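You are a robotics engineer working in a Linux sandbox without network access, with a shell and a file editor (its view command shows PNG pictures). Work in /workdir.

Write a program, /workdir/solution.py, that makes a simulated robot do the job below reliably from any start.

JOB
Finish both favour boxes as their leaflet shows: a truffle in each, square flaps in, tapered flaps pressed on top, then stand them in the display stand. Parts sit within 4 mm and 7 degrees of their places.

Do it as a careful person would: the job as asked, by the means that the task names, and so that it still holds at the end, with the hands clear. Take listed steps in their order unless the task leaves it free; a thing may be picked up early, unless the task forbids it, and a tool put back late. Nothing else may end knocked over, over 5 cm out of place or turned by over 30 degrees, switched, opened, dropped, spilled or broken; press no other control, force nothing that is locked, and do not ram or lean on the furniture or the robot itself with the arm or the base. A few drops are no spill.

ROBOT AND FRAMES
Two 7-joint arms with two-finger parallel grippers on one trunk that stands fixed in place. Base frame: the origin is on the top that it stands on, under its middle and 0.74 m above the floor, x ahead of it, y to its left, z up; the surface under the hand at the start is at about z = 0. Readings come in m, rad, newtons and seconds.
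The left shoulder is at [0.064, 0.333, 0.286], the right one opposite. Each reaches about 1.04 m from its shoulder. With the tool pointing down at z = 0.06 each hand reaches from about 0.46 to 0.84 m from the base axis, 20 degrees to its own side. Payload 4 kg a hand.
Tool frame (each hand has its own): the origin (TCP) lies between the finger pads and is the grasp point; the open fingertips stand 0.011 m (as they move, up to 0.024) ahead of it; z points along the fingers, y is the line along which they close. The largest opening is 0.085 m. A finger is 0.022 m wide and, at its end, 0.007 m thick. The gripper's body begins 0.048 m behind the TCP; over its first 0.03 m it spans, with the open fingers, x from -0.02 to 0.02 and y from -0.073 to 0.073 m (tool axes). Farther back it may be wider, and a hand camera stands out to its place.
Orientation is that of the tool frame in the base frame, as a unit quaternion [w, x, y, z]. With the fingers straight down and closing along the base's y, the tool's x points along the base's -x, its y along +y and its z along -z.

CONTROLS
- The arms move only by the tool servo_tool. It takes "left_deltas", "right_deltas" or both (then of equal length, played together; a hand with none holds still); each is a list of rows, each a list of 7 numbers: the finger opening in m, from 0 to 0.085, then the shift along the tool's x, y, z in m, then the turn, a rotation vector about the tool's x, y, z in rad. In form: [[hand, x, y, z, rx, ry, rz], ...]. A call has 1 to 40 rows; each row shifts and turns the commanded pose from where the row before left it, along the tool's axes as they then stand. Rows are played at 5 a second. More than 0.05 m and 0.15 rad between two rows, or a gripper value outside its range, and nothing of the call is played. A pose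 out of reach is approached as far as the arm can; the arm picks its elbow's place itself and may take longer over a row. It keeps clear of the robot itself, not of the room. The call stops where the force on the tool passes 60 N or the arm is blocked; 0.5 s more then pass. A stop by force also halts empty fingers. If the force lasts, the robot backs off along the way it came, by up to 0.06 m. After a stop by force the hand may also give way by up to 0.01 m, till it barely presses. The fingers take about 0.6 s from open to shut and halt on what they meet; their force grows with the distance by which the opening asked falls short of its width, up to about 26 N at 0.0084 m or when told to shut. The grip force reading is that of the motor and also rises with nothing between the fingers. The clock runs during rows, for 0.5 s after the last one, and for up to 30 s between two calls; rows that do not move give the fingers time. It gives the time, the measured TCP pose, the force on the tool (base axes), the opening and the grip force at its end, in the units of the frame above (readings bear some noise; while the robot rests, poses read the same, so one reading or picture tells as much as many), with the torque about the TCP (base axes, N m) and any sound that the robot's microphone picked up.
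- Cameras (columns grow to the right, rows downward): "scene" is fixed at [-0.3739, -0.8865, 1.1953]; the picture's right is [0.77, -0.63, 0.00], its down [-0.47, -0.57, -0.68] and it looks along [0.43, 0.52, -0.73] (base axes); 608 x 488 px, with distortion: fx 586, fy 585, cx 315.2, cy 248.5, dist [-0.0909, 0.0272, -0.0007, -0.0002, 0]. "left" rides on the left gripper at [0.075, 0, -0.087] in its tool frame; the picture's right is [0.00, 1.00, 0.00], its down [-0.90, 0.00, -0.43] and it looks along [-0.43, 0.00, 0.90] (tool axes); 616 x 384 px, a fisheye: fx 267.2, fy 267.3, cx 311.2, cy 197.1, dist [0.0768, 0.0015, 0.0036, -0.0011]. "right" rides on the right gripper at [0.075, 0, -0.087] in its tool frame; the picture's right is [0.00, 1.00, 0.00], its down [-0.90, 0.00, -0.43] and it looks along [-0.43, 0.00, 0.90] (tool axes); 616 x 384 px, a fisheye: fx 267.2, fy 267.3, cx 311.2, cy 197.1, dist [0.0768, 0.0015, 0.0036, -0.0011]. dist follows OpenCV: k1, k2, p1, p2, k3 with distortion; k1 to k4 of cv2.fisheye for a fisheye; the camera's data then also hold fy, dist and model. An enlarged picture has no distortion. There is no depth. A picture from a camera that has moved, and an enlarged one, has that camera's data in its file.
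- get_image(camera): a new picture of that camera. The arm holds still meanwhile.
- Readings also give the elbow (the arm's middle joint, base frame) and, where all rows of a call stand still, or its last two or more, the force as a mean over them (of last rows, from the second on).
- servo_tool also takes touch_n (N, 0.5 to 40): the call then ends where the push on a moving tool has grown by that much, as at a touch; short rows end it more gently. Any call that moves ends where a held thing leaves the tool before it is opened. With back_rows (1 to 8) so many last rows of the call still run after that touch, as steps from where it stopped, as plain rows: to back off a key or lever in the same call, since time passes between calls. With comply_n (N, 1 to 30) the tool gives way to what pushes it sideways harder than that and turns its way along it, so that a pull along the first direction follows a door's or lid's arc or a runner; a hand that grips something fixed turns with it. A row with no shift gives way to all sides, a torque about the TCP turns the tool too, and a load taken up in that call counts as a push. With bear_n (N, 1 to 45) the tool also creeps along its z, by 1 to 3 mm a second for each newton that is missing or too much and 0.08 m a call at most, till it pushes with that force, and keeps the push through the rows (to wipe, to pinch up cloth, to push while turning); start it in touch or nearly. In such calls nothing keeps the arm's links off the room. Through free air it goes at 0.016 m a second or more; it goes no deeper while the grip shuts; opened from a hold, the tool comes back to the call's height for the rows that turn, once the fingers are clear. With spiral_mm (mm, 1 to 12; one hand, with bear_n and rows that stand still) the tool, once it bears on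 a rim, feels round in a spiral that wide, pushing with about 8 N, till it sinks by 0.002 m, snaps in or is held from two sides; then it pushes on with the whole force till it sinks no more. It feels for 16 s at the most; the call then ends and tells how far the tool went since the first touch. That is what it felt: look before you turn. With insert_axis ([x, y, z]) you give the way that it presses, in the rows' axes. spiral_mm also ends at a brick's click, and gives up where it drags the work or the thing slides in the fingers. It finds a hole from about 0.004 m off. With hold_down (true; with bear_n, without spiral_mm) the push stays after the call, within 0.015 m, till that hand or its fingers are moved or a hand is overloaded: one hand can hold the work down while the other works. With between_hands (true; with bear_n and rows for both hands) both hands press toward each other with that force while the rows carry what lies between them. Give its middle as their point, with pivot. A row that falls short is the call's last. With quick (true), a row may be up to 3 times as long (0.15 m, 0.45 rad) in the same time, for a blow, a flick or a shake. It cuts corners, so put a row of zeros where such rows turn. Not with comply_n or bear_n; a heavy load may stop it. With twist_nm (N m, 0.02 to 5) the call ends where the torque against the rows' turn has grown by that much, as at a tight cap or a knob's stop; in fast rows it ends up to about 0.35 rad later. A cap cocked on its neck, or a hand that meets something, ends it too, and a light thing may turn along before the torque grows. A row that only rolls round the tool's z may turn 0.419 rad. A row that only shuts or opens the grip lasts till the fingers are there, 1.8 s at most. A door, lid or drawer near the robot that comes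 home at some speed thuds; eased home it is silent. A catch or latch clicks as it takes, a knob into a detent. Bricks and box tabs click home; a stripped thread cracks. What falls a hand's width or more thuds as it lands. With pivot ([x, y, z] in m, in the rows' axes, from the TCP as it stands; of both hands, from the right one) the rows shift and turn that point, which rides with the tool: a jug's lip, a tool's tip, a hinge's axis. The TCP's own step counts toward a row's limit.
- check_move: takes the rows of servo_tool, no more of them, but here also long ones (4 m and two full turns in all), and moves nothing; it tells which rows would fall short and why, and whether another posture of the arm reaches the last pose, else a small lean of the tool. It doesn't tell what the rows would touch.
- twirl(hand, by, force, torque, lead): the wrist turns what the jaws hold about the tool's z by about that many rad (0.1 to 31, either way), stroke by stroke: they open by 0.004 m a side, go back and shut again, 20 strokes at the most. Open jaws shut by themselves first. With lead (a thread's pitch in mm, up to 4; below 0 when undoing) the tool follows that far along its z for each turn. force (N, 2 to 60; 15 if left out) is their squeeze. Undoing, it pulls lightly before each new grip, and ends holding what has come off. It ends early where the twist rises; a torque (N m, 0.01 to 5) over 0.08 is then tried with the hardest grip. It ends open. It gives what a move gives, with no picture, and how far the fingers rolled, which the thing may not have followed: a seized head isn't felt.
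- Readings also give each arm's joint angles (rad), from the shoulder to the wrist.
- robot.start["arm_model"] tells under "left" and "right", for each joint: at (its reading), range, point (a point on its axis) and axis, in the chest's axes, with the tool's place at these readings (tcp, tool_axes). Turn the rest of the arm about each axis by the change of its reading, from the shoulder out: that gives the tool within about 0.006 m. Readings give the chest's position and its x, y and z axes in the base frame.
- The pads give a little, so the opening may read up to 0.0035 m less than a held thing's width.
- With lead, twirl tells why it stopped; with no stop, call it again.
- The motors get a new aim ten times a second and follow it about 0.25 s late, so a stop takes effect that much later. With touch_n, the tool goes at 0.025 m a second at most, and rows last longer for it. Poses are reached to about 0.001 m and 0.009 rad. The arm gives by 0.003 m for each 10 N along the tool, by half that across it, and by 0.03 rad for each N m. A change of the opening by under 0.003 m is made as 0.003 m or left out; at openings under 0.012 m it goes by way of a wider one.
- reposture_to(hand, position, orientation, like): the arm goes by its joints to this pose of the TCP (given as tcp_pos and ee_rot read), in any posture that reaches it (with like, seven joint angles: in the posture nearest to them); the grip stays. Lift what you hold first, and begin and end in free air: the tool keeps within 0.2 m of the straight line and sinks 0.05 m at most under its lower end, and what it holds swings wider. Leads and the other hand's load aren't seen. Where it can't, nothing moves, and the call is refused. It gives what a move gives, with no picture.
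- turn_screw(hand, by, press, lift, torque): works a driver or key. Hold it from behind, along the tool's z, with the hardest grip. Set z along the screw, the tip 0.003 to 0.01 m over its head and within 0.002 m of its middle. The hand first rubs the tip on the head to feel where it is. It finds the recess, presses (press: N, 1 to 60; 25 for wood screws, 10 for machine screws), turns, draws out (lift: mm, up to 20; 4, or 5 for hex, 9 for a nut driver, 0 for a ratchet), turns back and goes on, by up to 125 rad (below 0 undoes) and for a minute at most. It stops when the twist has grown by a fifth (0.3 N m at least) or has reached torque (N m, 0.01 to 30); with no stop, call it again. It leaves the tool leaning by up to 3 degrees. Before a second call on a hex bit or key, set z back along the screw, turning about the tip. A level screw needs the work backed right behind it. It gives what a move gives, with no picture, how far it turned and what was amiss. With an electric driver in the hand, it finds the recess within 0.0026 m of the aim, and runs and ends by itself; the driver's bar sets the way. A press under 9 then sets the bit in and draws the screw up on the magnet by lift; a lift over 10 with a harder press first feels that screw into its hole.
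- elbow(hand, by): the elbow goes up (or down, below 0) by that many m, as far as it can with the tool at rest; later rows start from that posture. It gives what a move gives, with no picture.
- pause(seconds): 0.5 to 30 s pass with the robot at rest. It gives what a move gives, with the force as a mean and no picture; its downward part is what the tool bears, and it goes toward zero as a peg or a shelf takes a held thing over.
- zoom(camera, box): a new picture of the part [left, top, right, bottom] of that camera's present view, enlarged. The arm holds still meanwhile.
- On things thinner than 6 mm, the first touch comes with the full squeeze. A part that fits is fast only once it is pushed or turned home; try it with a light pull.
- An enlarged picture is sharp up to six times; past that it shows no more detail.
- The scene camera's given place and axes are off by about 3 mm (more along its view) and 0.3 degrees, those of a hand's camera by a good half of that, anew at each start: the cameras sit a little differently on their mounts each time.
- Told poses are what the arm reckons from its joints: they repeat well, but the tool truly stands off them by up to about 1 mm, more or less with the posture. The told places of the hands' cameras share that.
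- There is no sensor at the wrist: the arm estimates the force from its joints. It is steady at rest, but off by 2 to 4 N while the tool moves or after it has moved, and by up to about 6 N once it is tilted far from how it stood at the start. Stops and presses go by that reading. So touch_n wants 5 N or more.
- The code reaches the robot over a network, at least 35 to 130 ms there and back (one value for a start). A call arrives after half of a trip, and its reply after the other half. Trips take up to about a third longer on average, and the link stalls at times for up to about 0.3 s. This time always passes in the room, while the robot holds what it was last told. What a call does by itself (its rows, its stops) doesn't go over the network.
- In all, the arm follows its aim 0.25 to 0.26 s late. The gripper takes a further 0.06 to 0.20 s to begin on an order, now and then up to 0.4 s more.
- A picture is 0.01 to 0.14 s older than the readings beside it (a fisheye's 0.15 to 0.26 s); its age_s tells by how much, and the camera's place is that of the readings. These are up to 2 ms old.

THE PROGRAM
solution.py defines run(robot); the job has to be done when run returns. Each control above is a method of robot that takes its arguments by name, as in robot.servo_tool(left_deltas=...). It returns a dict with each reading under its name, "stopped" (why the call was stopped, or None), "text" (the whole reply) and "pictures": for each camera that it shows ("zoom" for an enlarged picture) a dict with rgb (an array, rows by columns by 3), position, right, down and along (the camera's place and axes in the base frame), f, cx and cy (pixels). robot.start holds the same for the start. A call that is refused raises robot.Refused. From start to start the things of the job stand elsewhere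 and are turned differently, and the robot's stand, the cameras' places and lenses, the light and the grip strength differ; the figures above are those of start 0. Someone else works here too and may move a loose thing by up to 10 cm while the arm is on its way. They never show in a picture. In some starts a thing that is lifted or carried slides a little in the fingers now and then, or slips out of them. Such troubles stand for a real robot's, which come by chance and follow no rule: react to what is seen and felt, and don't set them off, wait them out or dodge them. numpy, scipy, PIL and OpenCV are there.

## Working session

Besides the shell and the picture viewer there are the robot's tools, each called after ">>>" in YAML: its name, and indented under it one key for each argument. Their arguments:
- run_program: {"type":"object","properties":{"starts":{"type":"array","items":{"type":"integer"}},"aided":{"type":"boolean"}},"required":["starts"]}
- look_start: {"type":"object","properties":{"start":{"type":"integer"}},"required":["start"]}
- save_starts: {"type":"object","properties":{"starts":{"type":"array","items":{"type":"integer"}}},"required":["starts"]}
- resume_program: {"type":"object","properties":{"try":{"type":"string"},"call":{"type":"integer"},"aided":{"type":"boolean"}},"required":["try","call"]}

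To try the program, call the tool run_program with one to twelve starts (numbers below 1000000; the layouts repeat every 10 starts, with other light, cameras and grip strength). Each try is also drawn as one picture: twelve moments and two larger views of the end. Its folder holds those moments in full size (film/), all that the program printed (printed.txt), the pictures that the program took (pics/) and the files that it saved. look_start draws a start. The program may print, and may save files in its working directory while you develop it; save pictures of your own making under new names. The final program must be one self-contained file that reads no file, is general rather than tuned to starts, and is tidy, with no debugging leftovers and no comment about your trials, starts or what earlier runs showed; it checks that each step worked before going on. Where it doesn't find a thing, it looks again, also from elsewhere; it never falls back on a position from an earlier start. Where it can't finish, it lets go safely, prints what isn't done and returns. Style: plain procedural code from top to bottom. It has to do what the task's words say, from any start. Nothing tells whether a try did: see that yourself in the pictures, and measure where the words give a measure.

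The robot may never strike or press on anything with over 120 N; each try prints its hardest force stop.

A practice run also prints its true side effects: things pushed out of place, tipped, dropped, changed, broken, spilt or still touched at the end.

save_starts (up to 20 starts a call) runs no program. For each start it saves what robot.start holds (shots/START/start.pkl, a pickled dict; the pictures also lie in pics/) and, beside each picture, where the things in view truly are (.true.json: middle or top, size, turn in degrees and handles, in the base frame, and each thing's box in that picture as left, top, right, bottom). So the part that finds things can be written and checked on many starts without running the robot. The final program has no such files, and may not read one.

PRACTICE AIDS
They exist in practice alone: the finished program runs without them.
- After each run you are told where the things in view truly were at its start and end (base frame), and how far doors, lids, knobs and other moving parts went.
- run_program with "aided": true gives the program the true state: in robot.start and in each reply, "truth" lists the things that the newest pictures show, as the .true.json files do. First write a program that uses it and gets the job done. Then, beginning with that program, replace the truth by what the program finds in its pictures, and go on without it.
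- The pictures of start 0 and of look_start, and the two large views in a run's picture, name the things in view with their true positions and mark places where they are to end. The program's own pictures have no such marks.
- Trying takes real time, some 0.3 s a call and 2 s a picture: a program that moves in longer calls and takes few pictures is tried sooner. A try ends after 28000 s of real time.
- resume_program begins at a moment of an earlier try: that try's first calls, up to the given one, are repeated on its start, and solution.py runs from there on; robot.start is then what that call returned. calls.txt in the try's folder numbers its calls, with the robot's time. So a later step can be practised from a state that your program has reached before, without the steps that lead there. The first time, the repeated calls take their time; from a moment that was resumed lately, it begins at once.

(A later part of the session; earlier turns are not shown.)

```bash
cd /workdir && cmp solution.py cand_v2.py && wc -l solution.py && cat solution.py | head -420
```

```text
1246 solution.py
"""Fill, close and display two favour boxes.

The left hand drops a truffle into each box. The right hand folds the flaps by
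closing its fingers over them, lifts each box by its base and passes it to the
left hand, which takes it by the mouth and stands it in a well of the stand.
"""
from types import SimpleNamespace

import cv2
import numpy as np
from scipy import ndimage, optimize
from scipy.spatial.transform import Rotation

# Sizes of the things, in metres. A box's frame has its origin in the middle of
# the square base, x along the mouth and z from the base to the mouth.
SIDE, BODY, HEIGHT, MOUTH, BORDER, HINGE = 0.0503, 0.100, 0.1225, 0.102, 0.0028, 0.0248
SQUARE_FLAP = (0, 0.0488), (0.0249, 0.0488)  # two edges, each as distance from the hinge and length
TAPERED_FLAP = (0, 0.050), (0.0259, 0.0412)
GLUE_STRIP = (0.009, 0.0445), (0.0185, 0.0445)
LOOSE_PLAY = [0.01, 0.01, 0.01, 0.1, 0.1, 0.1]  # how far the first guess of a fallen box's pose may be off
CRADLE_HALF, CRADLE_TOP, BASE_IN_CRADLE = np.array([0.138, 0.030]), 0.065, 0.1305
CRADLE_PLAY = [0.01, 0.01, 0.001, 0.02, 0.003, 0.1]  # how a box may lie in the cradle, along and about its axes
STAND_HALF, STAND_TOP, WELL, WELL_FLOOR = np.array([0.135, 0.055]), 0.021, 0.052, 0.011
TRAY_HALF, TRAY_WALL, TRAY_FLOOR, TRAY_RIM = np.array([0.070, 0.040]), 0.004, 0.004, 0.012
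TRUFFLE_WIDTH, TRUFFLE_RISE = 0.024, 0.011  # the rise is the height of its middle

# Flap angles (square, square, tapered, tapered) at each stage; 0 is upright.
STAGES = {"open": np.radians([5.5, 5.5, -15.5, -15.5]),
          "squares in": np.radians([90, 90, -15.5, -15.5]),
          "closed": ()}

UP = np.array([0.0, 0.0, 1.0])


# ---------------------------------------------------------------- geometry

def unit(vector):
    return np.asarray(vector, float) / np.linalg.norm(vector)


def rotation(vector):
    return Rotation.from_rotvec(vector).as_matrix()


def turn_between(first, second):
    """The rotation vector from one orientation to another, in the first one's axes."""
    return Rotation.from_matrix(first.T @ second).as_rotvec()


def frame(z, x):
    """Axes with this z, and with x as near as possible to the given one."""
    z = unit(z)
    x = unit(x - z * np.dot(x, z))
    return np.column_stack([x, np.cross(z, x), z])


def level(degrees):
    return np.array([np.cos(np.radians(degrees)), np.sin(np.radians(degrees)), 0.0])


def heading(vector):
    return np.degrees(np.arctan2(vector[1], vector[0]))


def down(degrees):
    """Axes with z down and x (a hand's camera side) toward this heading."""
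    return frame(-UP, level(degrees))


def nearest_turn(degrees, wanted, period):
    """The heading that equals `degrees` but for whole periods and lies nearest to `wanted`."""
    return wanted + (degrees - wanted + period / 2) % period - period / 2


def at_height(point, z):
    return np.array([point[0], point[1], z])


def pointing_down(x, y, z, degrees, lean=0):
    """A tool pose; a pose is a position and axes. The lean turns the fingers toward the camera's side."""
    return np.array([x, y, z]), down(degrees) @ rotation([0, np.radians(lean), 0])


def advanced(pose, distance):
    """The pose, shifted along its own z."""
    return pose[0] + pose[1][:, 2] * distance, pose[1]


def raised(pose, z):
    """The pose, lifted to at least this height."""
    return at_height(pose[0], max(z, pose[0][2])), pose[1]


def ridden(pose, local):
    """Where a pose that is given in another one's frame lies."""
    return pose[0] + pose[1] @ local[0], pose[1] @ local[1]


def inverse(pose):
    return -pose[0] @ pose[1], pose[1].T


def turned_toward(pose, way):
    """A box looks the same after a half turn: of its two poses, the one whose x lies nearer to this way."""
    return pose if pose[1][:, 0] @ way > 0 else (pose[0], pose[1] * [-1, -1, 1])


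def tip_length(opening):
    """How far the fingertips stand ahead of the TCP: they swing on links as they close."""
    return np.sqrt(0.0575 ** 2 - (opening / 2 - 0.0055) ** 2) - 0.033


# ---------------------------------------------------------------- pictures

def project(picture, points):
    points = np.asarray(points, float) - picture["position"]
    x, y, z = (points @ picture[axis] for axis in ("right", "down", "along"))
    if picture.get("model") == "fisheye":
        radius = np.hypot(x, y) + 1e-9
        angle = np.arctan2(radius, z)
        scale = angle * np.polyval([*picture["dist"][::-1], 1], angle ** 2) / radius
    else:
        scale = 1 / np.maximum(z, 1e-3)
    return np.stack([picture["cx"] + picture["f"] * x * scale,
                     picture["cy"] + picture.get("fy", picture["f"]) * y * scale], -1)


def on_plane(picture, pixels, z):
    """Where the rays through these pixels meet the level plane at height z."""
    focal = [picture["f"], picture.get("fy", picture["f"])]
    flat = (np.reshape(pixels, (-1, 2)) - [picture["cx"], picture["cy"]]) / focal
    if picture.get("model") == "fisheye":
        flat = cv2.fisheye.undistortPoints(flat[:, None], np.eye(3), np.array(picture["dist"], float))[:, 0]
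    rays = flat[:, :1] * picture["right"] + flat[:, 1:] * picture["down"] + picture["along"]
    return picture["position"] + rays * (z - picture["position"][2]) / np.minimum(rays[:, 2:], -1e-3)


def colour(picture, name):
    """How strongly each pixel has the named colour, whatever its brightness: 0 to about 1."""
    if name not in picture:
        r, g, b = cv2.split(cv2.GaussianBlur(picture["rgb"].astype(np.float32), (0, 0), 0.8))
        excess = {"red": (r - 2 * g + np.minimum(b, r)) / 0.45,
                  "green": np.minimum(g - r, 2.5 * (g - b)) / 0.22,
                  "gold": (np.minimum(g, r) - b) / 0.36,
                  "blue": (b - g) / 0.10}[name]
        picture[name] = np.clip(excess / (r + g + b + 20), 0, 1)
    return picture[name]


def read(image, pixels):
    """The image's values at these pixels; 0 outside of it."""
    return ndimage.map_coordinates(image, [pixels[..., 1], pixels[..., 0]], order=1, output=np.float32)


# ---------------------------------------------------------------- shapes
# A shape is a list of layers, painted in order; a layer is a list of polygons
# (corners, 1 if it has the thing's colour else 0), seen only from the side on
# which their corners run anticlockwise.

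def facing(corners, outward):
    corners = np.array(corners, float)
    normal = np.cross(corners[1] - corners[0], corners[2] - corners[0])
    return corners if normal @ outward > 0 else corners[::-1]


def inset(triangle, margin):
    lengths = np.linalg.norm(np.roll(triangle, 1, 0) - np.roll(triangle, 2, 0), axis=1)
    centre = lengths @ triangle / lengths.sum()
    radius = np.linalg.norm(np.cross(triangle[1] - triangle[0], triangle[2] - triangle[0])) / lengths.sum()
    return centre + (triangle - centre) * (1 - margin / radius)


def both_sides(corners):
    return [(np.array(corners), 1), (np.array(corners)[::-1], 1)]


def flap_polygon(index, angle, edges):
    outward = level((-45, 135, 45, -135)[index])
    hinge, along = np.cross(UP, outward), -np.sin(angle) * outward - np.cos(angle) * UP
    (near, near_length), (far, far_length) = edges
    corners = [outward * HINGE + along * distance + hinge * length / 2 for distance, length in
               ((near, near_length), (near, -near_length), (far, -far_length), (far, far_length))]
    return facing(corners, np.cos(angle) * outward - np.sin(angle) * UP)


def box_shape(flaps=()):
    """Red card with patterned panels; without flap angles, a closed box."""
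    corner, end = SIDE / np.sqrt(2), MOUTH / 2
    body = both_sides([[end, 0, BODY], [-end, 0, BODY], [-end, 0, HEIGHT], [end, 0, HEIGHT]])
    body.append((facing([level(angle) * corner for angle in (0, 90, 180, 270)], -UP), 1))
    for y in (-1, 1):
        panels = [[[x * corner, 0, 0], [0, y * corner, 0], [x * end, 0, BODY]] for x in (-1, 1)]
        for panel in panels + [[[0, y * corner, 0], [end, 0, BODY], [-end, 0, BODY]]]:
            panel = facing(panel, [0, y, 0])
            body += [(panel, 1), (inset(panel, BORDER), 0)]
    layers = [body]
    for index, angle in enumerate(flaps):
        if index < 2:
            glue = flap_polygon(index, angle, GLUE_STRIP)
            layers.append(both_sides(flap_polygon(index, angle, SQUARE_FLAP)) + [(glue, 0)])
        else:
            layers.append(both_sides(flap_polygon(index, angle, TAPERED_FLAP)))
    return layers


def well_shape(_=()):
    """A well's green floor: a square with its diagonals along x and y."""
    return [both_sides([level(angle) * WELL / np.sqrt(2) for angle in (0, 90, 180, 270)])]


def outline(corners):
    """Points about 2 mm apart round a polygon, and the way the edge runs at each."""
    points, ways = [], []
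    for start, end in zip(corners, np.roll(corners, -1, 0)):
        count = int(np.linalg.norm(end - start) / 0.00203) + 1
        points.append(np.linspace(start, end, count, endpoint=False))
        ways.append(np.tile(unit(end - start), (count, 1)))
    return np.vstack(points), np.vstack(ways)


def finger_hulls(picture):
    """The pixels that the fingers of the camera's own hand cover, as convex hulls."""
    position, axes, opening = picture["hand"]
    tip = tip_length(opening)
    for side in (-1, 1):
        for sections in ([(0.012, 0.009, tip + 0.001), (0.015, 0.022, tip - 0.04)],
                         [(0.021, 0.035, tip - 0.04), (0.021, 0.05, -0.05)]):
            corners = [[x * half, side * (opening / 2 + y), z] for half, thick, z in sections
                       for x in (-1, 1) for y in (-0.001, thick)]
            pixels = project(picture, position + np.array(corners) @ axes.T)
            yield cv2.convexHull(np.clip(pixels, -5000, 5000).astype(np.int32))


def expected_edges(picture, layers, pose, lowest):
    """Which outline points lie on a colour edge in this picture, and the way into the colour there."""
    position, axes = pose
    eye = (picture["position"] - position) @ axes
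    label = np.zeros(picture["rgb"].shape[:2], np.uint8)
    order = layers[:1] + sorted(layers[1:], key=lambda layer: -np.linalg.norm(layer[0][0].mean(0) - eye))
    for corners, value in (polygon for layer in order for polygon in layer):
        if np.cross(corners[1] - corners[0], corners[2] - corners[0]) @ (eye - corners[0]) > 0:
            pixels = project(picture, position + outline(corners)[0] @ axes.T)
            cv2.fillPoly(label, [np.round(np.clip(pixels, -5000, 5000) * 8).astype(np.int32)], value, shift=3)
    label = label.astype(np.float32) + 1
    for hull in finger_hulls(picture):
        cv2.fillConvexPoly(label, hull, 0)
    points, ways = (np.vstack(part) for part in zip(*(outline(c) for layer in layers for c, _ in layer)))
    points = position + points @ axes.T
    pixels = project(picture, points)
    tangent = project(picture, points + 0.001 * ways @ axes.T) - pixels
    tangent /= np.linalg.norm(tangent, axis=1, keepdims=True) + 1e-9
    normal = tangent[:, ::-1] * [1, -1]
    sides = np.array([[read(label, pixels + across * normal + along * tangent) for along in (-3, 3)]
                      for across in (-1.6, 1.6)])
    step = (sides[1] - sides[0]).mean(0)
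    chosen = np.flatnonzero((np.abs(step) > 0.75) & (sides.min((0, 1)) > 0.99) & (points[:, 2] > lowest))
    return chosen, points[chosen], normal[chosen] * np.sign(step[chosen])[:, None]


def pixel_size(picture, points):
    return np.linalg.norm(points - picture["position"], axis=-1) / picture["f"]


def find_edges(picture, name, points, inward, reach):
    """How many pixels inward of each point the colour sets in; nan where it doesn't within reach."""
    size = pixel_size(picture, points)[:, None]
    span = max(3, int(1.5 * reach / size.mean()))
    steps = np.arange(-span - 2, span + 3)
    profile = read(colour(picture, name), project(picture, points)[:, None] + steps[:, None] * inward[:, None])
    width = max(1.0, 0.0003 / size.mean())
    slope = ndimage.gaussian_filter1d(profile, width, axis=1, order=1, mode="nearest") * width * 2.5
    peaks = (slope >= np.roll(slope, 1, 1)) & (slope >= np.roll(slope, -1, 1)) & (slope > 0.2)
    rating = (peaks * slope * np.exp(-0.5 * (steps / span * 1.5) ** 2))[:, 2:-2]
    best, rows = rating.argmax(1) + 2, np.arange(len(points))
    before, top, after = (slope[rows, best + k] for k in (-1, 0, 1))
    fraction = (after - before) / (4 * top - 2 * before - 2 * after + 1e-6)
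    return np.where(rating.max(1) > 0, steps[best] + fraction, np.nan)


def best_shift(picture, name, layers, pose, shifts, lowest=-1):
    """Of these shifts of the pose, the one that puts the shape's edges best onto the colour's."""
    _, points, inward = expected_edges(picture, layers, pose, lowest)
    if len(points) < 10:
        return shifts[0], 0.0
    gap = max(1.0, 0.0015 / pixel_size(picture, points).mean())
    image = cv2.GaussianBlur(colour(picture, name), (0, 0), 0.7 * gap)
    pixels = project(picture, points[None, ::2] + shifts[:, None])
    scores = (read(image, pixels + gap * inward[::2]) - read(image, pixels - gap * inward[::2])).mean(1)
    return shifts[scores.argmax()], scores.max()


def grid(reach, step):
    line = np.arange(-reach, reach + step / 2, step)
    return np.array([[x, y, 0] for x in line for y in line])


def fit(pictures, name, shape, pose, spread, flaps=(), basis=None, camera_spread=0.0, lowest=-1):
    """Fit a shape to the colour edges in the pictures.

    `spread` tells how far the pose may be off, along and about the axes of `basis`
    (its own if none is given). The flap angles are fitted too, and with
    `camera_spread` the camera's offset on its hand. `match` is the share of the
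    edge points that lie where they should, `support` their lead over the others.
    """
    basis = pose[1] if basis is None else basis
    spread = np.r_[spread, [camera_spread] * 3, [0.1] * len(flaps)]
    free = np.flatnonzero(spread)
    change = np.zeros(len(spread))

    def posed(change, mount=np.zeros((3, 3))):
        return pose[0] + basis @ change[:3] - mount @ change[6:9], rotation(basis @ change[3:6]) @ pose[1]

    def all_points(change):
        return np.vstack([outline(corners)[0] for layer in shape(flaps + change[9:]) for corners, _ in layer])

    matching, count = 0, 1
    for reach in (0.004, 0.0028, 0.002, 0.0014, 0.001, 0.001):
        trials = [change] + [change + 1e-4 * np.eye(len(change))[k] for k in free]
        outlines = [all_points(change)] * (len(trials) - len(flaps))
        outlines += [all_points(trial) for trial in trials[len(outlines):]]
        slopes, misses = [], []
        for picture in pictures:
            poses = [posed(trial, picture["hand"][1]) for trial in trials]
            chosen, points, inward = expected_edges(picture, shape(flaps + change[9:]), poses[0], lowest)
            if len(chosen) < 20:
                continue
            size = pixel_size(picture, points)
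            places = np.array([(project(picture, position + local[chosen] @ axes.T) * inward).sum(1) * size
                               for (position, axes), local in zip(poses, outlines)])
            slopes.append((places[1:] - places[0]).T / 1e-4)
            misses.append(find_edges(picture, name, points, inward, reach) * size)
        if not misses:
            break
        slopes, misses = np.vstack(slopes), np.concatenate(misses)
        found = np.isfinite(misses)
        slopes, misses, step = slopes[found], misses[found], np.zeros(len(free))
        for _ in range(4):
            weights = 1 / (1 + ((misses - slopes @ step) / (0.4 * reach)) ** 2) ** 2 / (0.0006 + 0.3 * reach) ** 2
            step = np.linalg.solve((slopes.T * weights) @ slopes + np.diag(spread[free] ** -2),
                                   (slopes.T * weights) @ misses - change[free] / spread[free] ** 2)
        change[free] += step
        matching, count = (np.abs(misses - slopes @ step) < 0.0007).sum(), len(found)
    return SimpleNamespace(pose=posed(change), flaps=flaps + change[9:], offset=change[6:9],
                           match=matching / count, support=2 * matching - count)


# ---------------------------------------------------------------- things in a picture

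def on_work_top(point):
    return -0.03 < point[0] < 0.38 and -0.5 < point[1] < 0.35


def patches(picture, name, least):
    mask = (colour(picture, name) > least).astype(np.uint8)
    contours = cv2.findContours(mask, cv2.RETR_EXTERNAL, cv2.CHAIN_APPROX_NONE)[0]
    return [cv2.convexHull(contour) for contour in contours if len(contour) > 15]


def rectangles(picture, name, z, size):
    """Middle and long side's heading of the coloured rectangles of this size that lie at height z."""
    for least in (0.35, 0.2, 0.5):
        found = []
        for patch in patches(picture, name, least):
            corners = (on_plane(picture, patch, z)[:, :2] * 1000).astype(np.float32)
            middle, sides, angle = cv2.minAreaRect(corners)
            middle = at_height(np.array(middle) / 1000, z)
            if (np.abs(np.sort(sides)[::-1] / 1000 - size).max() < 0.009 and on_work_top(middle)
                    and cv2.contourArea(corners) > 0.8 * np.prod(sides)):
                found.append((middle, angle + 90 * (sides[1] > sides[0])))
        if found:
            return found
    return []


def tray_in(picture):
    for middle, angle in rectangles(picture, "blue", TRAY_RIM - 0.003, 2 * TRAY_HALF):
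        return middle, frame(UP, level(angle))
    return None


def beyond(points, pose, half):
    """How far each point lies outside of a level rectangle; below 0 inside it."""
    return (np.abs((points - pose[0]) @ pose[1])[..., :2] - half).max(-1)


def between(first, second):
    """The level pose midway between two places, with x along them."""
    return (first + second) / 2, frame(UP, first - second)


def floor_under(points, scene, margin):
    """The height of the top, tray, stand or cradle under each point, with all walls thicker by the margin."""
    wells = [((middle, axes @ rotation(UP * np.pi / 4)), WELL / 2, WELL_FLOOR) for middle, axes in scene.wells]
    blocks = [(scene.cradle, CRADLE_HALF, CRADLE_TOP, []), (scene.stand, STAND_HALF, STAND_TOP, wells)]
    if scene.tray:
        blocks.append((scene.tray, TRAY_HALF, TRAY_RIM, [(scene.tray, TRAY_HALF - TRAY_WALL, TRAY_FLOOR)]))
    floor = 0.0
    for pose, half, top, hollows in blocks:
        heights = np.where(beyond(points, pose, half) < margin, top, 0.0)
        for pose, half, bottom in hollows:
            heights[beyond(points, pose, half) < -margin] = bottom
        floor = np.maximum(floor, heights)
    return floor


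def golden_spots(picture):
    """The middle and width, in pixels, of each golden disc, also of one that is half hidden."""
    for patch in patches(picture, "gold", 0.5):
        middle, radius = cv2.minEnclosingCircle(patch)
        if cv2.contourArea(patch) > 0.35 * np.pi * radius ** 2:
            yield np.array(middle), 2 * radius


def truffles_in(picture, scene):
    """The middles of the loose truffles seen steeply; each lies as far down its line of sight as it has room."""
    ball = grid(TRUFFLE_RISE, 0.001)
    ball = ball[np.linalg.norm(ball, axis=1) < TRUFFLE_RISE]
    ball[:, 2] = -np.sqrt(TRUFFLE_RISE ** 2 - (ball ** 2).sum(1))
    found = []
    for pixel, pixel_width in golden_spots(picture):
```

```bash
cd /workdir && sed -n 420,830p solution.py
```

```text
    for pixel, pixel_width in golden_spots(picture):
        line = on_plane(picture, pixel, TRUFFLE_RISE + np.arange(0.0001, CRADLE_TOP + 0.001, 0.001)[:, None])
        undersides = line[:, None] + ball
        middle = line[(undersides[..., 2] > floor_under(undersides, scene, -0.0015)).all(1).argmax()]
        boxed = any(np.linalg.norm((middle - box.pose[0])[:2]) < 0.045 for box in scene.boxes)
        size = pixel_width * pixel_size(picture, middle) / TRUFFLE_WIDTH
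        steep = unit(picture["position"] - middle)[2] > 0.72
        if 0.55 < size < 1.25 and steep and on_work_top(middle) and not boxed:
            found.append(middle)
    return found


def truffle_inside(picture, pose):
    """Whether a truffle shows in a box's opening: it has more green in it than blue, the red card less."""
    pixels = project(picture, pose[0] + grid(0.02, 0.0005) @ (pose[1] @ rotation(UP * np.pi / 4)).T)
    smooth = cv2.GaussianBlur(picture["rgb"].astype(np.float32), (0, 0), 3)
    red, green, blue = (read(channel, pixels) for channel in cv2.split(smooth))
    return ((green > blue + 3) & (red > green)).mean() > 0.025


def red_spots(picture, z):
    """The places at height z in which the picture shows about a box's worth of red, reddest first."""
    cells = np.stack(np.meshgrid(np.arange(-0.02, 0.34, 0.004), np.arange(-0.45, 0.35, 0.004), z), -1)[:, :, 0]
    amount = ndimage.gaussian_filter(read(colour(picture, "red"), project(picture, cells)), 4)
    peaks = (amount == ndimage.maximum_filter(amount, 17)) & (amount > 0.25)
    return cells[peaks][np.argsort(-amount[peaks])]


def cradled_box_in(picture, stages, middle, headings, reach):
    """The best fit of a box that stands base up near this place, with which of the stages it is at."""
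    middle, fits = at_height(middle, BASE_IN_CRADLE), []
    for stage in stages:
        flaps, guesses = STAGES[stage], []
        for angle in headings:
            shift, score = best_shift(picture, "red", box_shape(flaps), (middle, down(angle)),
                                      grid(reach, 0.002), CRADLE_TOP)
            guesses.append((score, middle + shift, down(angle)))
        for _, *pose in sorted(guesses, key=lambda guess: -guess[0])[:2]:
            fits.append(fit([picture], "red", box_shape, pose, CRADLE_PLAY, flaps, lowest=CRADLE_TOP))
            fits[-1].stage = stage
    return max(fits, key=lambda box: box.support)


def stray_patch(pictures, others):
    """The place, away from the other ones, that lies deepest in red in all pictures, and its outline in each."""
    cells = np.mgrid[0:0.35:0.005, -0.45:0.35:0.005, 0.02:0.1:0.01].reshape(3, -1).T
    for other in others:
        cells = cells[np.linalg.norm((cells - other)[:, :2], axis=1) > SIDE]
    views, depth = [(picture, patches(picture, "red", 0.18)) for picture in pictures], 0
    for picture, hulls in views:
        mask = cv2.drawContours(np.zeros(picture["rgb"].shape[:2], np.uint8), hulls, -1, 1, cv2.FILLED)
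        depth += np.sqrt(read(ndimage.distance_transform_edt(mask), project(picture, cells)))
    middle = cells[depth.argmax()]
    return middle, [(picture, hull[:, 0]) for picture, hulls in views for hull in hulls
                    if cv2.pointPolygonTest(hull, project(picture, middle).tolist(), False) > 0]


def loose_box_in(pictures, others):
    """The pose in which a box, however it lies, fills a stray red patch; None if there is no such patch."""
    middle, outlines = stray_patch(pictures, others)
    if len(outlines) < 2:
        return None
    corners = np.vstack([corners for corners, red in box_shape()[0] if red]) - UP * HEIGHT / 2
    ways = np.array([level(angle)[:2] for angle in range(0, 360, 15)]).T

    def misses(guess):
        points = guess[:3] + corners @ rotation(guess[3:]).T
        return np.concatenate([(project(picture, points) @ ways).max(0) - (hull @ ways).max(0)
                               for picture, hull in outlines])

    best = min((optimize.least_squares(misses, np.r_[middle, turn], loss="soft_l1", x_scale="jac")
                for turn in Rotation.create_group("O").as_rotvec()), key=lambda result: result.cost)
    return advanced((best.x[:3], rotation(best.x[3:])), -HEIGHT / 2)


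# ---------------------------------------------------------------- poses

WIDE_OPEN, TRUFFLE_OPEN, TRUFFLE_LOOSE, TRUFFLE_SHUT = 0.085, 0.036, 0.031, 0.020
LOW, CLEAR, HIGH = 0.07, 0.205, 0.38  # at these heights a hand passes over the stand, the boxes, the leaflet
LEAFLET_FOOT = 0.315  # the leaflet stands beyond this x and leans away
ACROSS_SQUARES, ACROSS_TAPERS = 135, 45  # the hand's heading from a box's mouth

# The hand, wrist and camera as balls in the tool's frame: x, y, z and radius.
HAND_BALLS = np.array([[0, 0.045, -0.06, 0.022], [0, -0.045, -0.06, 0.022], [0, 0, -0.11, 0.042],
                       [0, 0, -0.17, 0.046], [0, 0, -0.24, 0.046], [0, 0, -0.31, 0.05],
                       [0.075, 0, -0.095, 0.026], [0.058, 0.025, -0.15, 0.025], [0.058, -0.025, -0.15, 0.025]])

# A change of posture swings the hand wide, so the arms rest far from the shelf on the wall.
REST = {"left": pointing_down(0.26, 0.52, HIGH, -60), "right": pointing_down(0.22, -0.65, 0.35, -90)}
POSTURE = {"left": [-0.7, -0.15, 0.05, 1.77, 0, 1.53, 1.8], "right": [-0.8, 0.1, 0.3, 1.6, 0, 1.4, -0.4]}
WAY_IN = {"left": [pointing_down(0.33, 0.33, HIGH, -80), pointing_down(0.30, 0.15, HIGH, -90),
                   pointing_down(0.25, 0.05, 0.30, -90)],
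          "right": [pointing_down(0.30, -0.40, HIGH, -60), pointing_down(0.22, -0.05, 0.30, -20)]}
CRADLE_VIEWS = {"left": [pointing_down(0.24, 0.11, 0.30, -170), pointing_down(0.22, -0.03, 0.36, 0),
                         pointing_down(0.20, 0.10, 0.30, -90)],
                "right": [pointing_down(0.16, 0.10, 0.30, 0), pointing_down(0.18, 0.0, 0.30, 45),
                          pointing_down(0.20, 0.15, 0.28, -45)]}
TRUFFLE_VIEWS = [pointing_down(0.13, -0.13, 0.22, -90), pointing_down(0.22, -0.20, 0.26, -90, 20),
                 pointing_down(0.22, -0.15, 0.26, -170), pointing_down(0.26, 0.11, 0.30, -170),
                 pointing_down(0.13, 0.12, 0.28, -170), pointing_down(0.22, -0.03, 0.36, 0)]
STAND_VIEWS = [pointing_down(0.23, -0.02, 0.33, -90, 20), pointing_down(0.23, -0.12, 0.30, -90, 25),
               pointing_down(0.23, 0.06, 0.33, -90, 20)]
FALL_VIEWS = [pointing_down(0.20, y, 0.33, 0) for y in (-0.20, -0.05, 0.10)]
WAY_TO_OFFER = pointing_down(0.26, -0.05, HIGH, -45)
MID_TURN = pointing_down(0.22, -0.05, 0.33, 60)  # from here the right wrist can make a half turn either way

# A box's pose in the tool's frame when it is held by its base, and by the band at its mouth.
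BASE_HOLD = np.array([0, 0, -0.003]), rotation(UP * np.radians(225))
BAND_AXES = rotation([0, np.radians(-20), 0]) @ frame(-UP, level(0))
BAND_HOLD = np.array([0, 0, 0.006]) - BAND_AXES[:, 2] * HEIGHT, BAND_AXES
JAW_PLAY = [0.005, 0.001, 0.005, 0.01, 0.1, 0.01]  # how a held box may shift, along and about the tool's axes
OFFERED = np.array([0.27, -0.03, 0.48]), frame(np.array([0, 1, 0.15]), UP)  # a box's pose as it changes hands

# Grips on a fallen box's base, across two corners or two sides: turn about its axis, span, reach past the axis.
BASE_GRIPS = ([(angle, SIDE * np.sqrt(2), 0.017) for angle in (90, 270)]
              + [(angle, SIDE, depth) for angle in (45, 135, 225, 315) for depth in (0.017, 0.008, 0)])


# ---------------------------------------------------------------- the robot

class Trouble(Exception):
    """A step did not go as it should."""


def connect(robot):
    """What the program keeps track of about the robot, for each hand.

    `aim` is the commanded pose. `load` tells of a held thing: where it can be
    set down safely and, for a box, its pose in the tool's frame.
    """
    bot = SimpleNamespace(robot=robot, reply=robot.start, clicks=0,
                          aim={}, opening={}, load={}, camera={}, camera_offset={}, shoulder={})
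    for hand in ("left", "right"):
        position, axes = bot.aim[hand] = measured(bot, hand)
        picture = robot.start["pictures"][hand]
        bot.opening[hand] = min(width(bot, hand), WIDE_OPEN)
        bot.camera[hand] = {**picture, "position": (picture["position"] - position) @ axes,
                            **{axis: picture[axis] @ axes for axis in ("right", "down", "along")}}
        bot.camera_offset[hand] = np.zeros(3)
        bot.shoulder[hand] = np.add(robot.start["chest position"], robot.start["arm_model"][hand]["point"][0])
    return bot


def measured(bot, hand):
    w, x, y, z = bot.reply[f"{hand}_ee_rot"]
    return np.array(bot.reply[f"{hand}_tcp_pos"]), Rotation.from_quat([x, y, z, w]).as_matrix()


def width(bot, hand):
    return bot.reply[f"{hand}_gripper_width"]


def rows_through(start, poses, opening, step=0.04, turn=0.12):
    rows = []
    for (position, axes), (end, end_axes) in zip([start, *poses], poses):
        twist = turn_between(axes, end_axes)
        count = int(max(np.linalg.norm(end - position) / step, np.linalg.norm(twist) / turn)) + 1
        rows += [np.r_[opening, (end - position) @ axes @ rotation(twist * k / count) / count, twist / count].tolist()
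                 for k in range(count)]
    return rows


def in_reach(bot, hand, *poses):
    rows = rows_through(bot.aim[hand], poses, bot.opening[hand], 0.1, 0.3)
    return "every row is in reach" in bot.robot.check_move(**{f"{hand}_deltas": rows})["text"]


def move(bot, hand, *poses, opening=None, step=0.04, touch=None):
    """Go in straight lines through the poses. With `touch`, tell whether that push ended the move."""
    opening = bot.opening[hand] = bot.opening[hand] if opening is None else opening
    rows = rows_through(bot.aim[hand], poses, opening, step) + [[opening] + [0.0] * 6] * 2
    options = {"touch_n": touch} if touch else {}
    for first in range(0, len(rows), 40):
        bot.reply = bot.robot.servo_tool(**{f"{hand}_deltas": rows[first:first + 40]}, **options)
        bot.clicks += bot.reply["text"].count("click")
        stopped = bot.reply["stopped"] or ""
        if stopped or "out of reach" in bot.reply["text"]:
            bot.aim[hand] = measured(bot, hand)
            if "as much as was asked" in stopped:
                return True
            if "left the tool" in stopped:
                bot.load.clear()
                raise Trouble("the held thing slipped out of the fingers")
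            raise Trouble(f"the {hand} hand stopped short ({stopped or 'out of reach'})")
    # The rows are relative, so what is known of the aim drifts; in free air the readings correct it.
    (position, axes), (reached, reached_axes) = poses[-1], measured(bot, hand)
    if np.linalg.norm(bot.reply[f"{hand}_ft_force"]) < 4:
        position = (position + reached) / 2
        axes = axes @ rotation(turn_between(axes, reached_axes) / 4)
    bot.aim[hand] = position, axes
    return False


def grip(bot, hand, opening):
    move(bot, hand, bot.aim[hand], opening=opening)
    return width(bot, hand)


def release(bot, hand):
    grip(bot, hand, bot.load.pop(hand).opening)


def look(bot, hand, point=None, radius=0.05):
    """A picture from a hand's camera: whole, or enlarged round a point."""
    position, axes = measured(bot, hand)
    camera = bot.camera[hand]
    if point is None:
        picture = bot.robot.get_image(camera=hand)["pictures"][hand]
    else:
        point = (point - position) @ axes
        size = np.array(camera["rgb"].shape[1::-1])
        half = np.clip(radius / pixel_size(camera, point), 32, 150)
        middle = np.clip(project(camera, point), half, size - half)
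        box = np.r_[middle - half, middle + half].astype(int).tolist()
        picture = bot.robot.zoom(camera=hand, box=box)["pictures"]["zoom"]
    return {**picture, "position": picture["position"] + axes @ bot.camera_offset[hand],
            "hand": (position, axes, width(bot, hand))}


def at_rest(bot, hand):
    return np.linalg.norm(bot.aim[hand][0] - REST[hand][0]) < 0.01


def reposture(bot, hand, pose):
    """Put the arm into its working posture; the farther the pose lies, the wider the hand swings on its way."""
    x, y, z, w = Rotation.from_matrix(pose[1]).as_quat().tolist()
    bot.reply = bot.robot.reposture_to(hand=hand, position=pose[0].tolist(), orientation=[w, x, y, z],
                                       like=POSTURE[hand])
    bot.aim[hand] = measured(bot, hand)
    if np.linalg.norm(bot.aim[hand][0] - pose[0]) > 0.01:
        raise Trouble(f"the {hand} arm did not get into its working posture")


def rest(bot, hand):
    """Rise and go out of the way; an arm that is too wound up for that unwinds on the spot first."""
    if at_rest(bot, hand):
        return
    (_, y, z), axes = raised(bot.aim[hand], HIGH)
    y = np.clip(y, bot.shoulder[hand][1] - 0.4, bot.shoulder[hand][1] + 0.4)
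    upright = np.array([0.25, y, z]), frame(-UP, axes[:, 0] + axes[:, 2] * axes[2, 0])
    rise, leave = [raised(bot.aim[hand], CLEAR), upright], [WAY_IN[hand][0], REST[hand]]
    if in_reach(bot, hand, *rise, *leave):
        move(bot, hand, *rise, *leave)
    else:
        move(bot, hand, *(rise if in_reach(bot, hand, *rise) else rise[:1]))
        reposture(bot, hand, (upright[0], WAY_IN[hand][-1][1]))
        move(bot, hand, *leave)
    reposture(bot, hand, REST[hand])


def route_to(bot, hand, pose):
    route = WAY_IN[hand] if at_rest(bot, hand) else [raised(bot.aim[hand], CLEAR)]
    if np.linalg.norm(turn_between(route[-1][1], pose[1])) > 2:
        route = route + [((route[-1][0] + raised(pose, CLEAR)[0]) / 2, WAY_IN[hand][-1][1])]
    return route + [raised(pose, CLEAR), pose]


def go(bot, hand, pose, opening=None):
    """Travel to a pose over the things on the top; an arm that has wound itself up rests first."""
    if not in_reach(bot, hand, *route_to(bot, hand, pose)):
        rest(bot, hand)
    move(bot, hand, *route_to(bot, hand, pose), opening=opening)


def with_retries(step, bot, *arguments, tries=4):
    for _ in range(tries - 1):
        try:
            return step(bot, *arguments)
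        except Trouble as trouble:
            print(f"Trying again: {trouble}.")
    return step(bot, *arguments)


def let_go(bot, hand):
    """Set down whatever a hand still holds, and take the hand away."""
    if hand in bot.load:
        pose = bot.load[hand].safe_place
        move(bot, hand, raised(bot.aim[hand], 0.3), raised(pose, 0.3), raised(pose, pose[0][2] + 0.06))
        move(bot, hand, pose, step=0.005, touch=5)
        release(bot, hand)
    rest(bot, hand)


# ---------------------------------------------------------------- finding the boxes and the stand

def search_cradle(bot, scene, hand, count):
    """Look from one viewpoint after another till this many boxes are seen base up; farthest left first."""
    for viewpoint in CRADLE_VIEWS[hand]:
        go(bot, hand, viewpoint)
        boxes = []
        for spot in red_spots(look(bot, hand), BASE_IN_CRADLE + 0.01)[:count + 2]:
            picture = look(bot, hand, at_height(spot, 0.115), 0.08)
            box = cradled_box_in(picture, scene.stages, spot, range(-180, 0, 10), 0.02)
            if box.match > 0.55 and all(np.linalg.norm(box.pose[0] - other.pose[0]) > SIDE for other in boxes):
                boxes.append(box)
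            if len(boxes) == count:
                scene.boxes = sorted(boxes, key=lambda box: -box.pose[0][1])
                if count == 2:
                    scene.cradle = between(boxes[0].pose[0], boxes[1].pose[0])
                return
    raise Trouble("the boxes are not to be seen in their cradle")


def search_stand(bot, scene, count):
    """Find this many empty wells, as poses with x along the stand; farthest left first."""
    for viewpoint in STAND_VIEWS:
        go(bot, "left", viewpoint)
        wells = rectangles(look(bot, "left"), "green", WELL_FLOOR, [WELL, WELL])
        if len(wells) == count:
            wells.sort(key=lambda well: -well[0][1])
            if count == 2:
                scene.stand = between(wells[1][0], wells[0][0])
            along = heading(scene.stand[1][:, 0])
            scene.wells = [(middle, frame(UP, level(nearest_turn(angle + 45, along, 90)))) for middle, angle in wells]
            return
    raise Trouble("the stand's wells are not to be seen")


def mouth_heading(box):
    return nearest_turn(heading(box.pose[1][:, 0]), -90, 180)


def inspect(bot, scene, hand, index, viewpoint, opening=None):
    """Bring a box's record up to date from close by; `viewpoint` gives the hand's pose for a box."""
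    for _ in range(3):
        box = scene.boxes[index]
        go(bot, hand, viewpoint(bot, box), opening)
        picture = look(bot, hand, box.pose[0], 0.05)
        seen = cradled_box_in(picture, scene.stages, box.pose[0], [mouth_heading(box)], 0.016)
        if seen.match < 0.6:
            search_cradle(bot, scene, hand, len(scene.boxes))
            continue
        seen.picture = picture
        scene.boxes[index] = seen
        if np.linalg.norm(seen.pose[0] - box.pose[0]) < 0.012:
            return seen
    raise Trouble("a box is not where it was seen")


def calibrate(bot, scene, hand, viewpoints):
    """Find how the camera truly sits on the hand, from views of an open box with the hand turned differently."""
    views = [inspect(bot, scene, hand, 1, viewpoint, WIDE_OPEN) for viewpoint in viewpoints]
    both = fit([view.picture for view in views], "red", box_shape, views[-1].pose, CRADLE_PLAY,
               STAGES["open"], camera_spread=0.003, lowest=CRADLE_TOP)
    if both.match > 0.6 and np.abs(both.offset).max() < 0.006:
        bot.camera_offset[hand] = bot.camera_offset[hand] + both.offset


# ---------------------------------------------------------------- truffles

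def camera_over(_, box):
    """The left hand's pose that puts its camera straight over a box."""
    return at_height(box.pose[0] + [0.075, 0, 0], CLEAR), down(-170)


def fingers_over(bot, box):
    """The left hand's pose that holds a truffle straight over a box; close to its shoulder it has to lean."""
    away = unit(at_height(box.pose[0] - bot.shoulder["left"], 0))
    for lean in (0, 10, 20):
        axes = rotation(np.cross(UP, away) * np.radians(lean)) @ down(mouth_heading(box) + ACROSS_TAPERS)
        pose = advanced((box.pose[0] + 0.06 * UP, axes), -0.016)
        if in_reach(bot, "left", pose, (pose[0] - 0.01 * away - 0.045 * UP, axes)):
            break
    return pose


def search_truffles(bot, scene):
    """The loose truffles, farthest left first; as pinches fail, the search begins from other viewpoints."""
    first = len(scene.failed_pinches) // 2
    for viewpoint in TRUFFLE_VIEWS[first:] + TRUFFLE_VIEWS[:first]:
        go(bot, "left", viewpoint, TRUFFLE_OPEN)
        picture = look(bot, "left")
        scene.tray = tray_in(picture) or scene.tray
        truffles = truffles_in(picture, scene)
        if truffles:
            return sorted(truffles, key=lambda place: -place[1])
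    raise Trouble("no truffle is to be seen")


def room_for_hand(bot, scene, pose):
    """The least gap between the hand and the top, leaflet, cradle, right arm and boxes."""
    balls, radii = pose[0] + HAND_BALLS[:, :3] @ pose[1].T, HAND_BALLS[:, 3]
    x, z = balls[:, 0], balls[:, 2]
    gaps = [z - radii, LEAFLET_FOOT + 0.4 * np.minimum(z, 0.4) - x - radii,
            np.hypot(np.maximum(beyond(balls, scene.cradle, CRADLE_HALF), 0), np.maximum(z - CRADLE_TOP, 0)) - radii]
    posts = [(bot.shoulder["right"], 0.05, 0, 0.2), (bot.shoulder["right"], 0.075, 0.2, 1)]
    posts += [(middle, 0.05, 0, 0.16) for middle in [box.pose[0] for box in scene.boxes] + scene.displayed]
    for middle, radius, bottom, top in posts:
        across = np.linalg.norm(balls[:, :2] - middle[:2], axis=1) - radius
        gaps.append((np.hypot(np.maximum(across, 0), np.maximum(z - top, 0)) - radii)[z > bottom])
    return np.concatenate(gaps).min()


def way_is_free(bot, scene, route):
    """Whether hand and fingers get along these straight lines without meeting anything."""
    for (start, axes), (end, end_axes) in zip(route, route[1:]):
        for share in np.linspace(0, 1, 12):
            pose = start + (end - start) * share, axes @ rotation(turn_between(axes, end_axes) * share)
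            if room_for_hand(bot, scene, pose) < 0.002 or floor_under(pose[0][None], scene, 0.04) > pose[0][2] - 0.04:
                return False
    return True


def deepest_pinch(scene, truffle, axes):
    """Where the fingertips get farthest round a truffle without meeting anything: cover, tip, swept points."""
    fingers = np.array([[x, side * (TRUFFLE_OPEN / 2 + y), z] for x in np.linspace(-0.011, 0.011, 5)
                        for side in (-1, 1) for y in (-0.006, -0.001, 0.004, 0.008) for z in np.linspace(0, -0.03, 6)])
    shifts = np.array([[aside, 0, depth] for aside in (0, 0.004, -0.004, 0.008, -0.008)
                       for depth in np.arange(0.008, -0.0035, -0.001)])
    points = truffle + (shifts[:, None] + fingers) @ axes.T
    free = (points[..., 2] - floor_under(points, scene, 0.003)).min(1) > 0.0009
```

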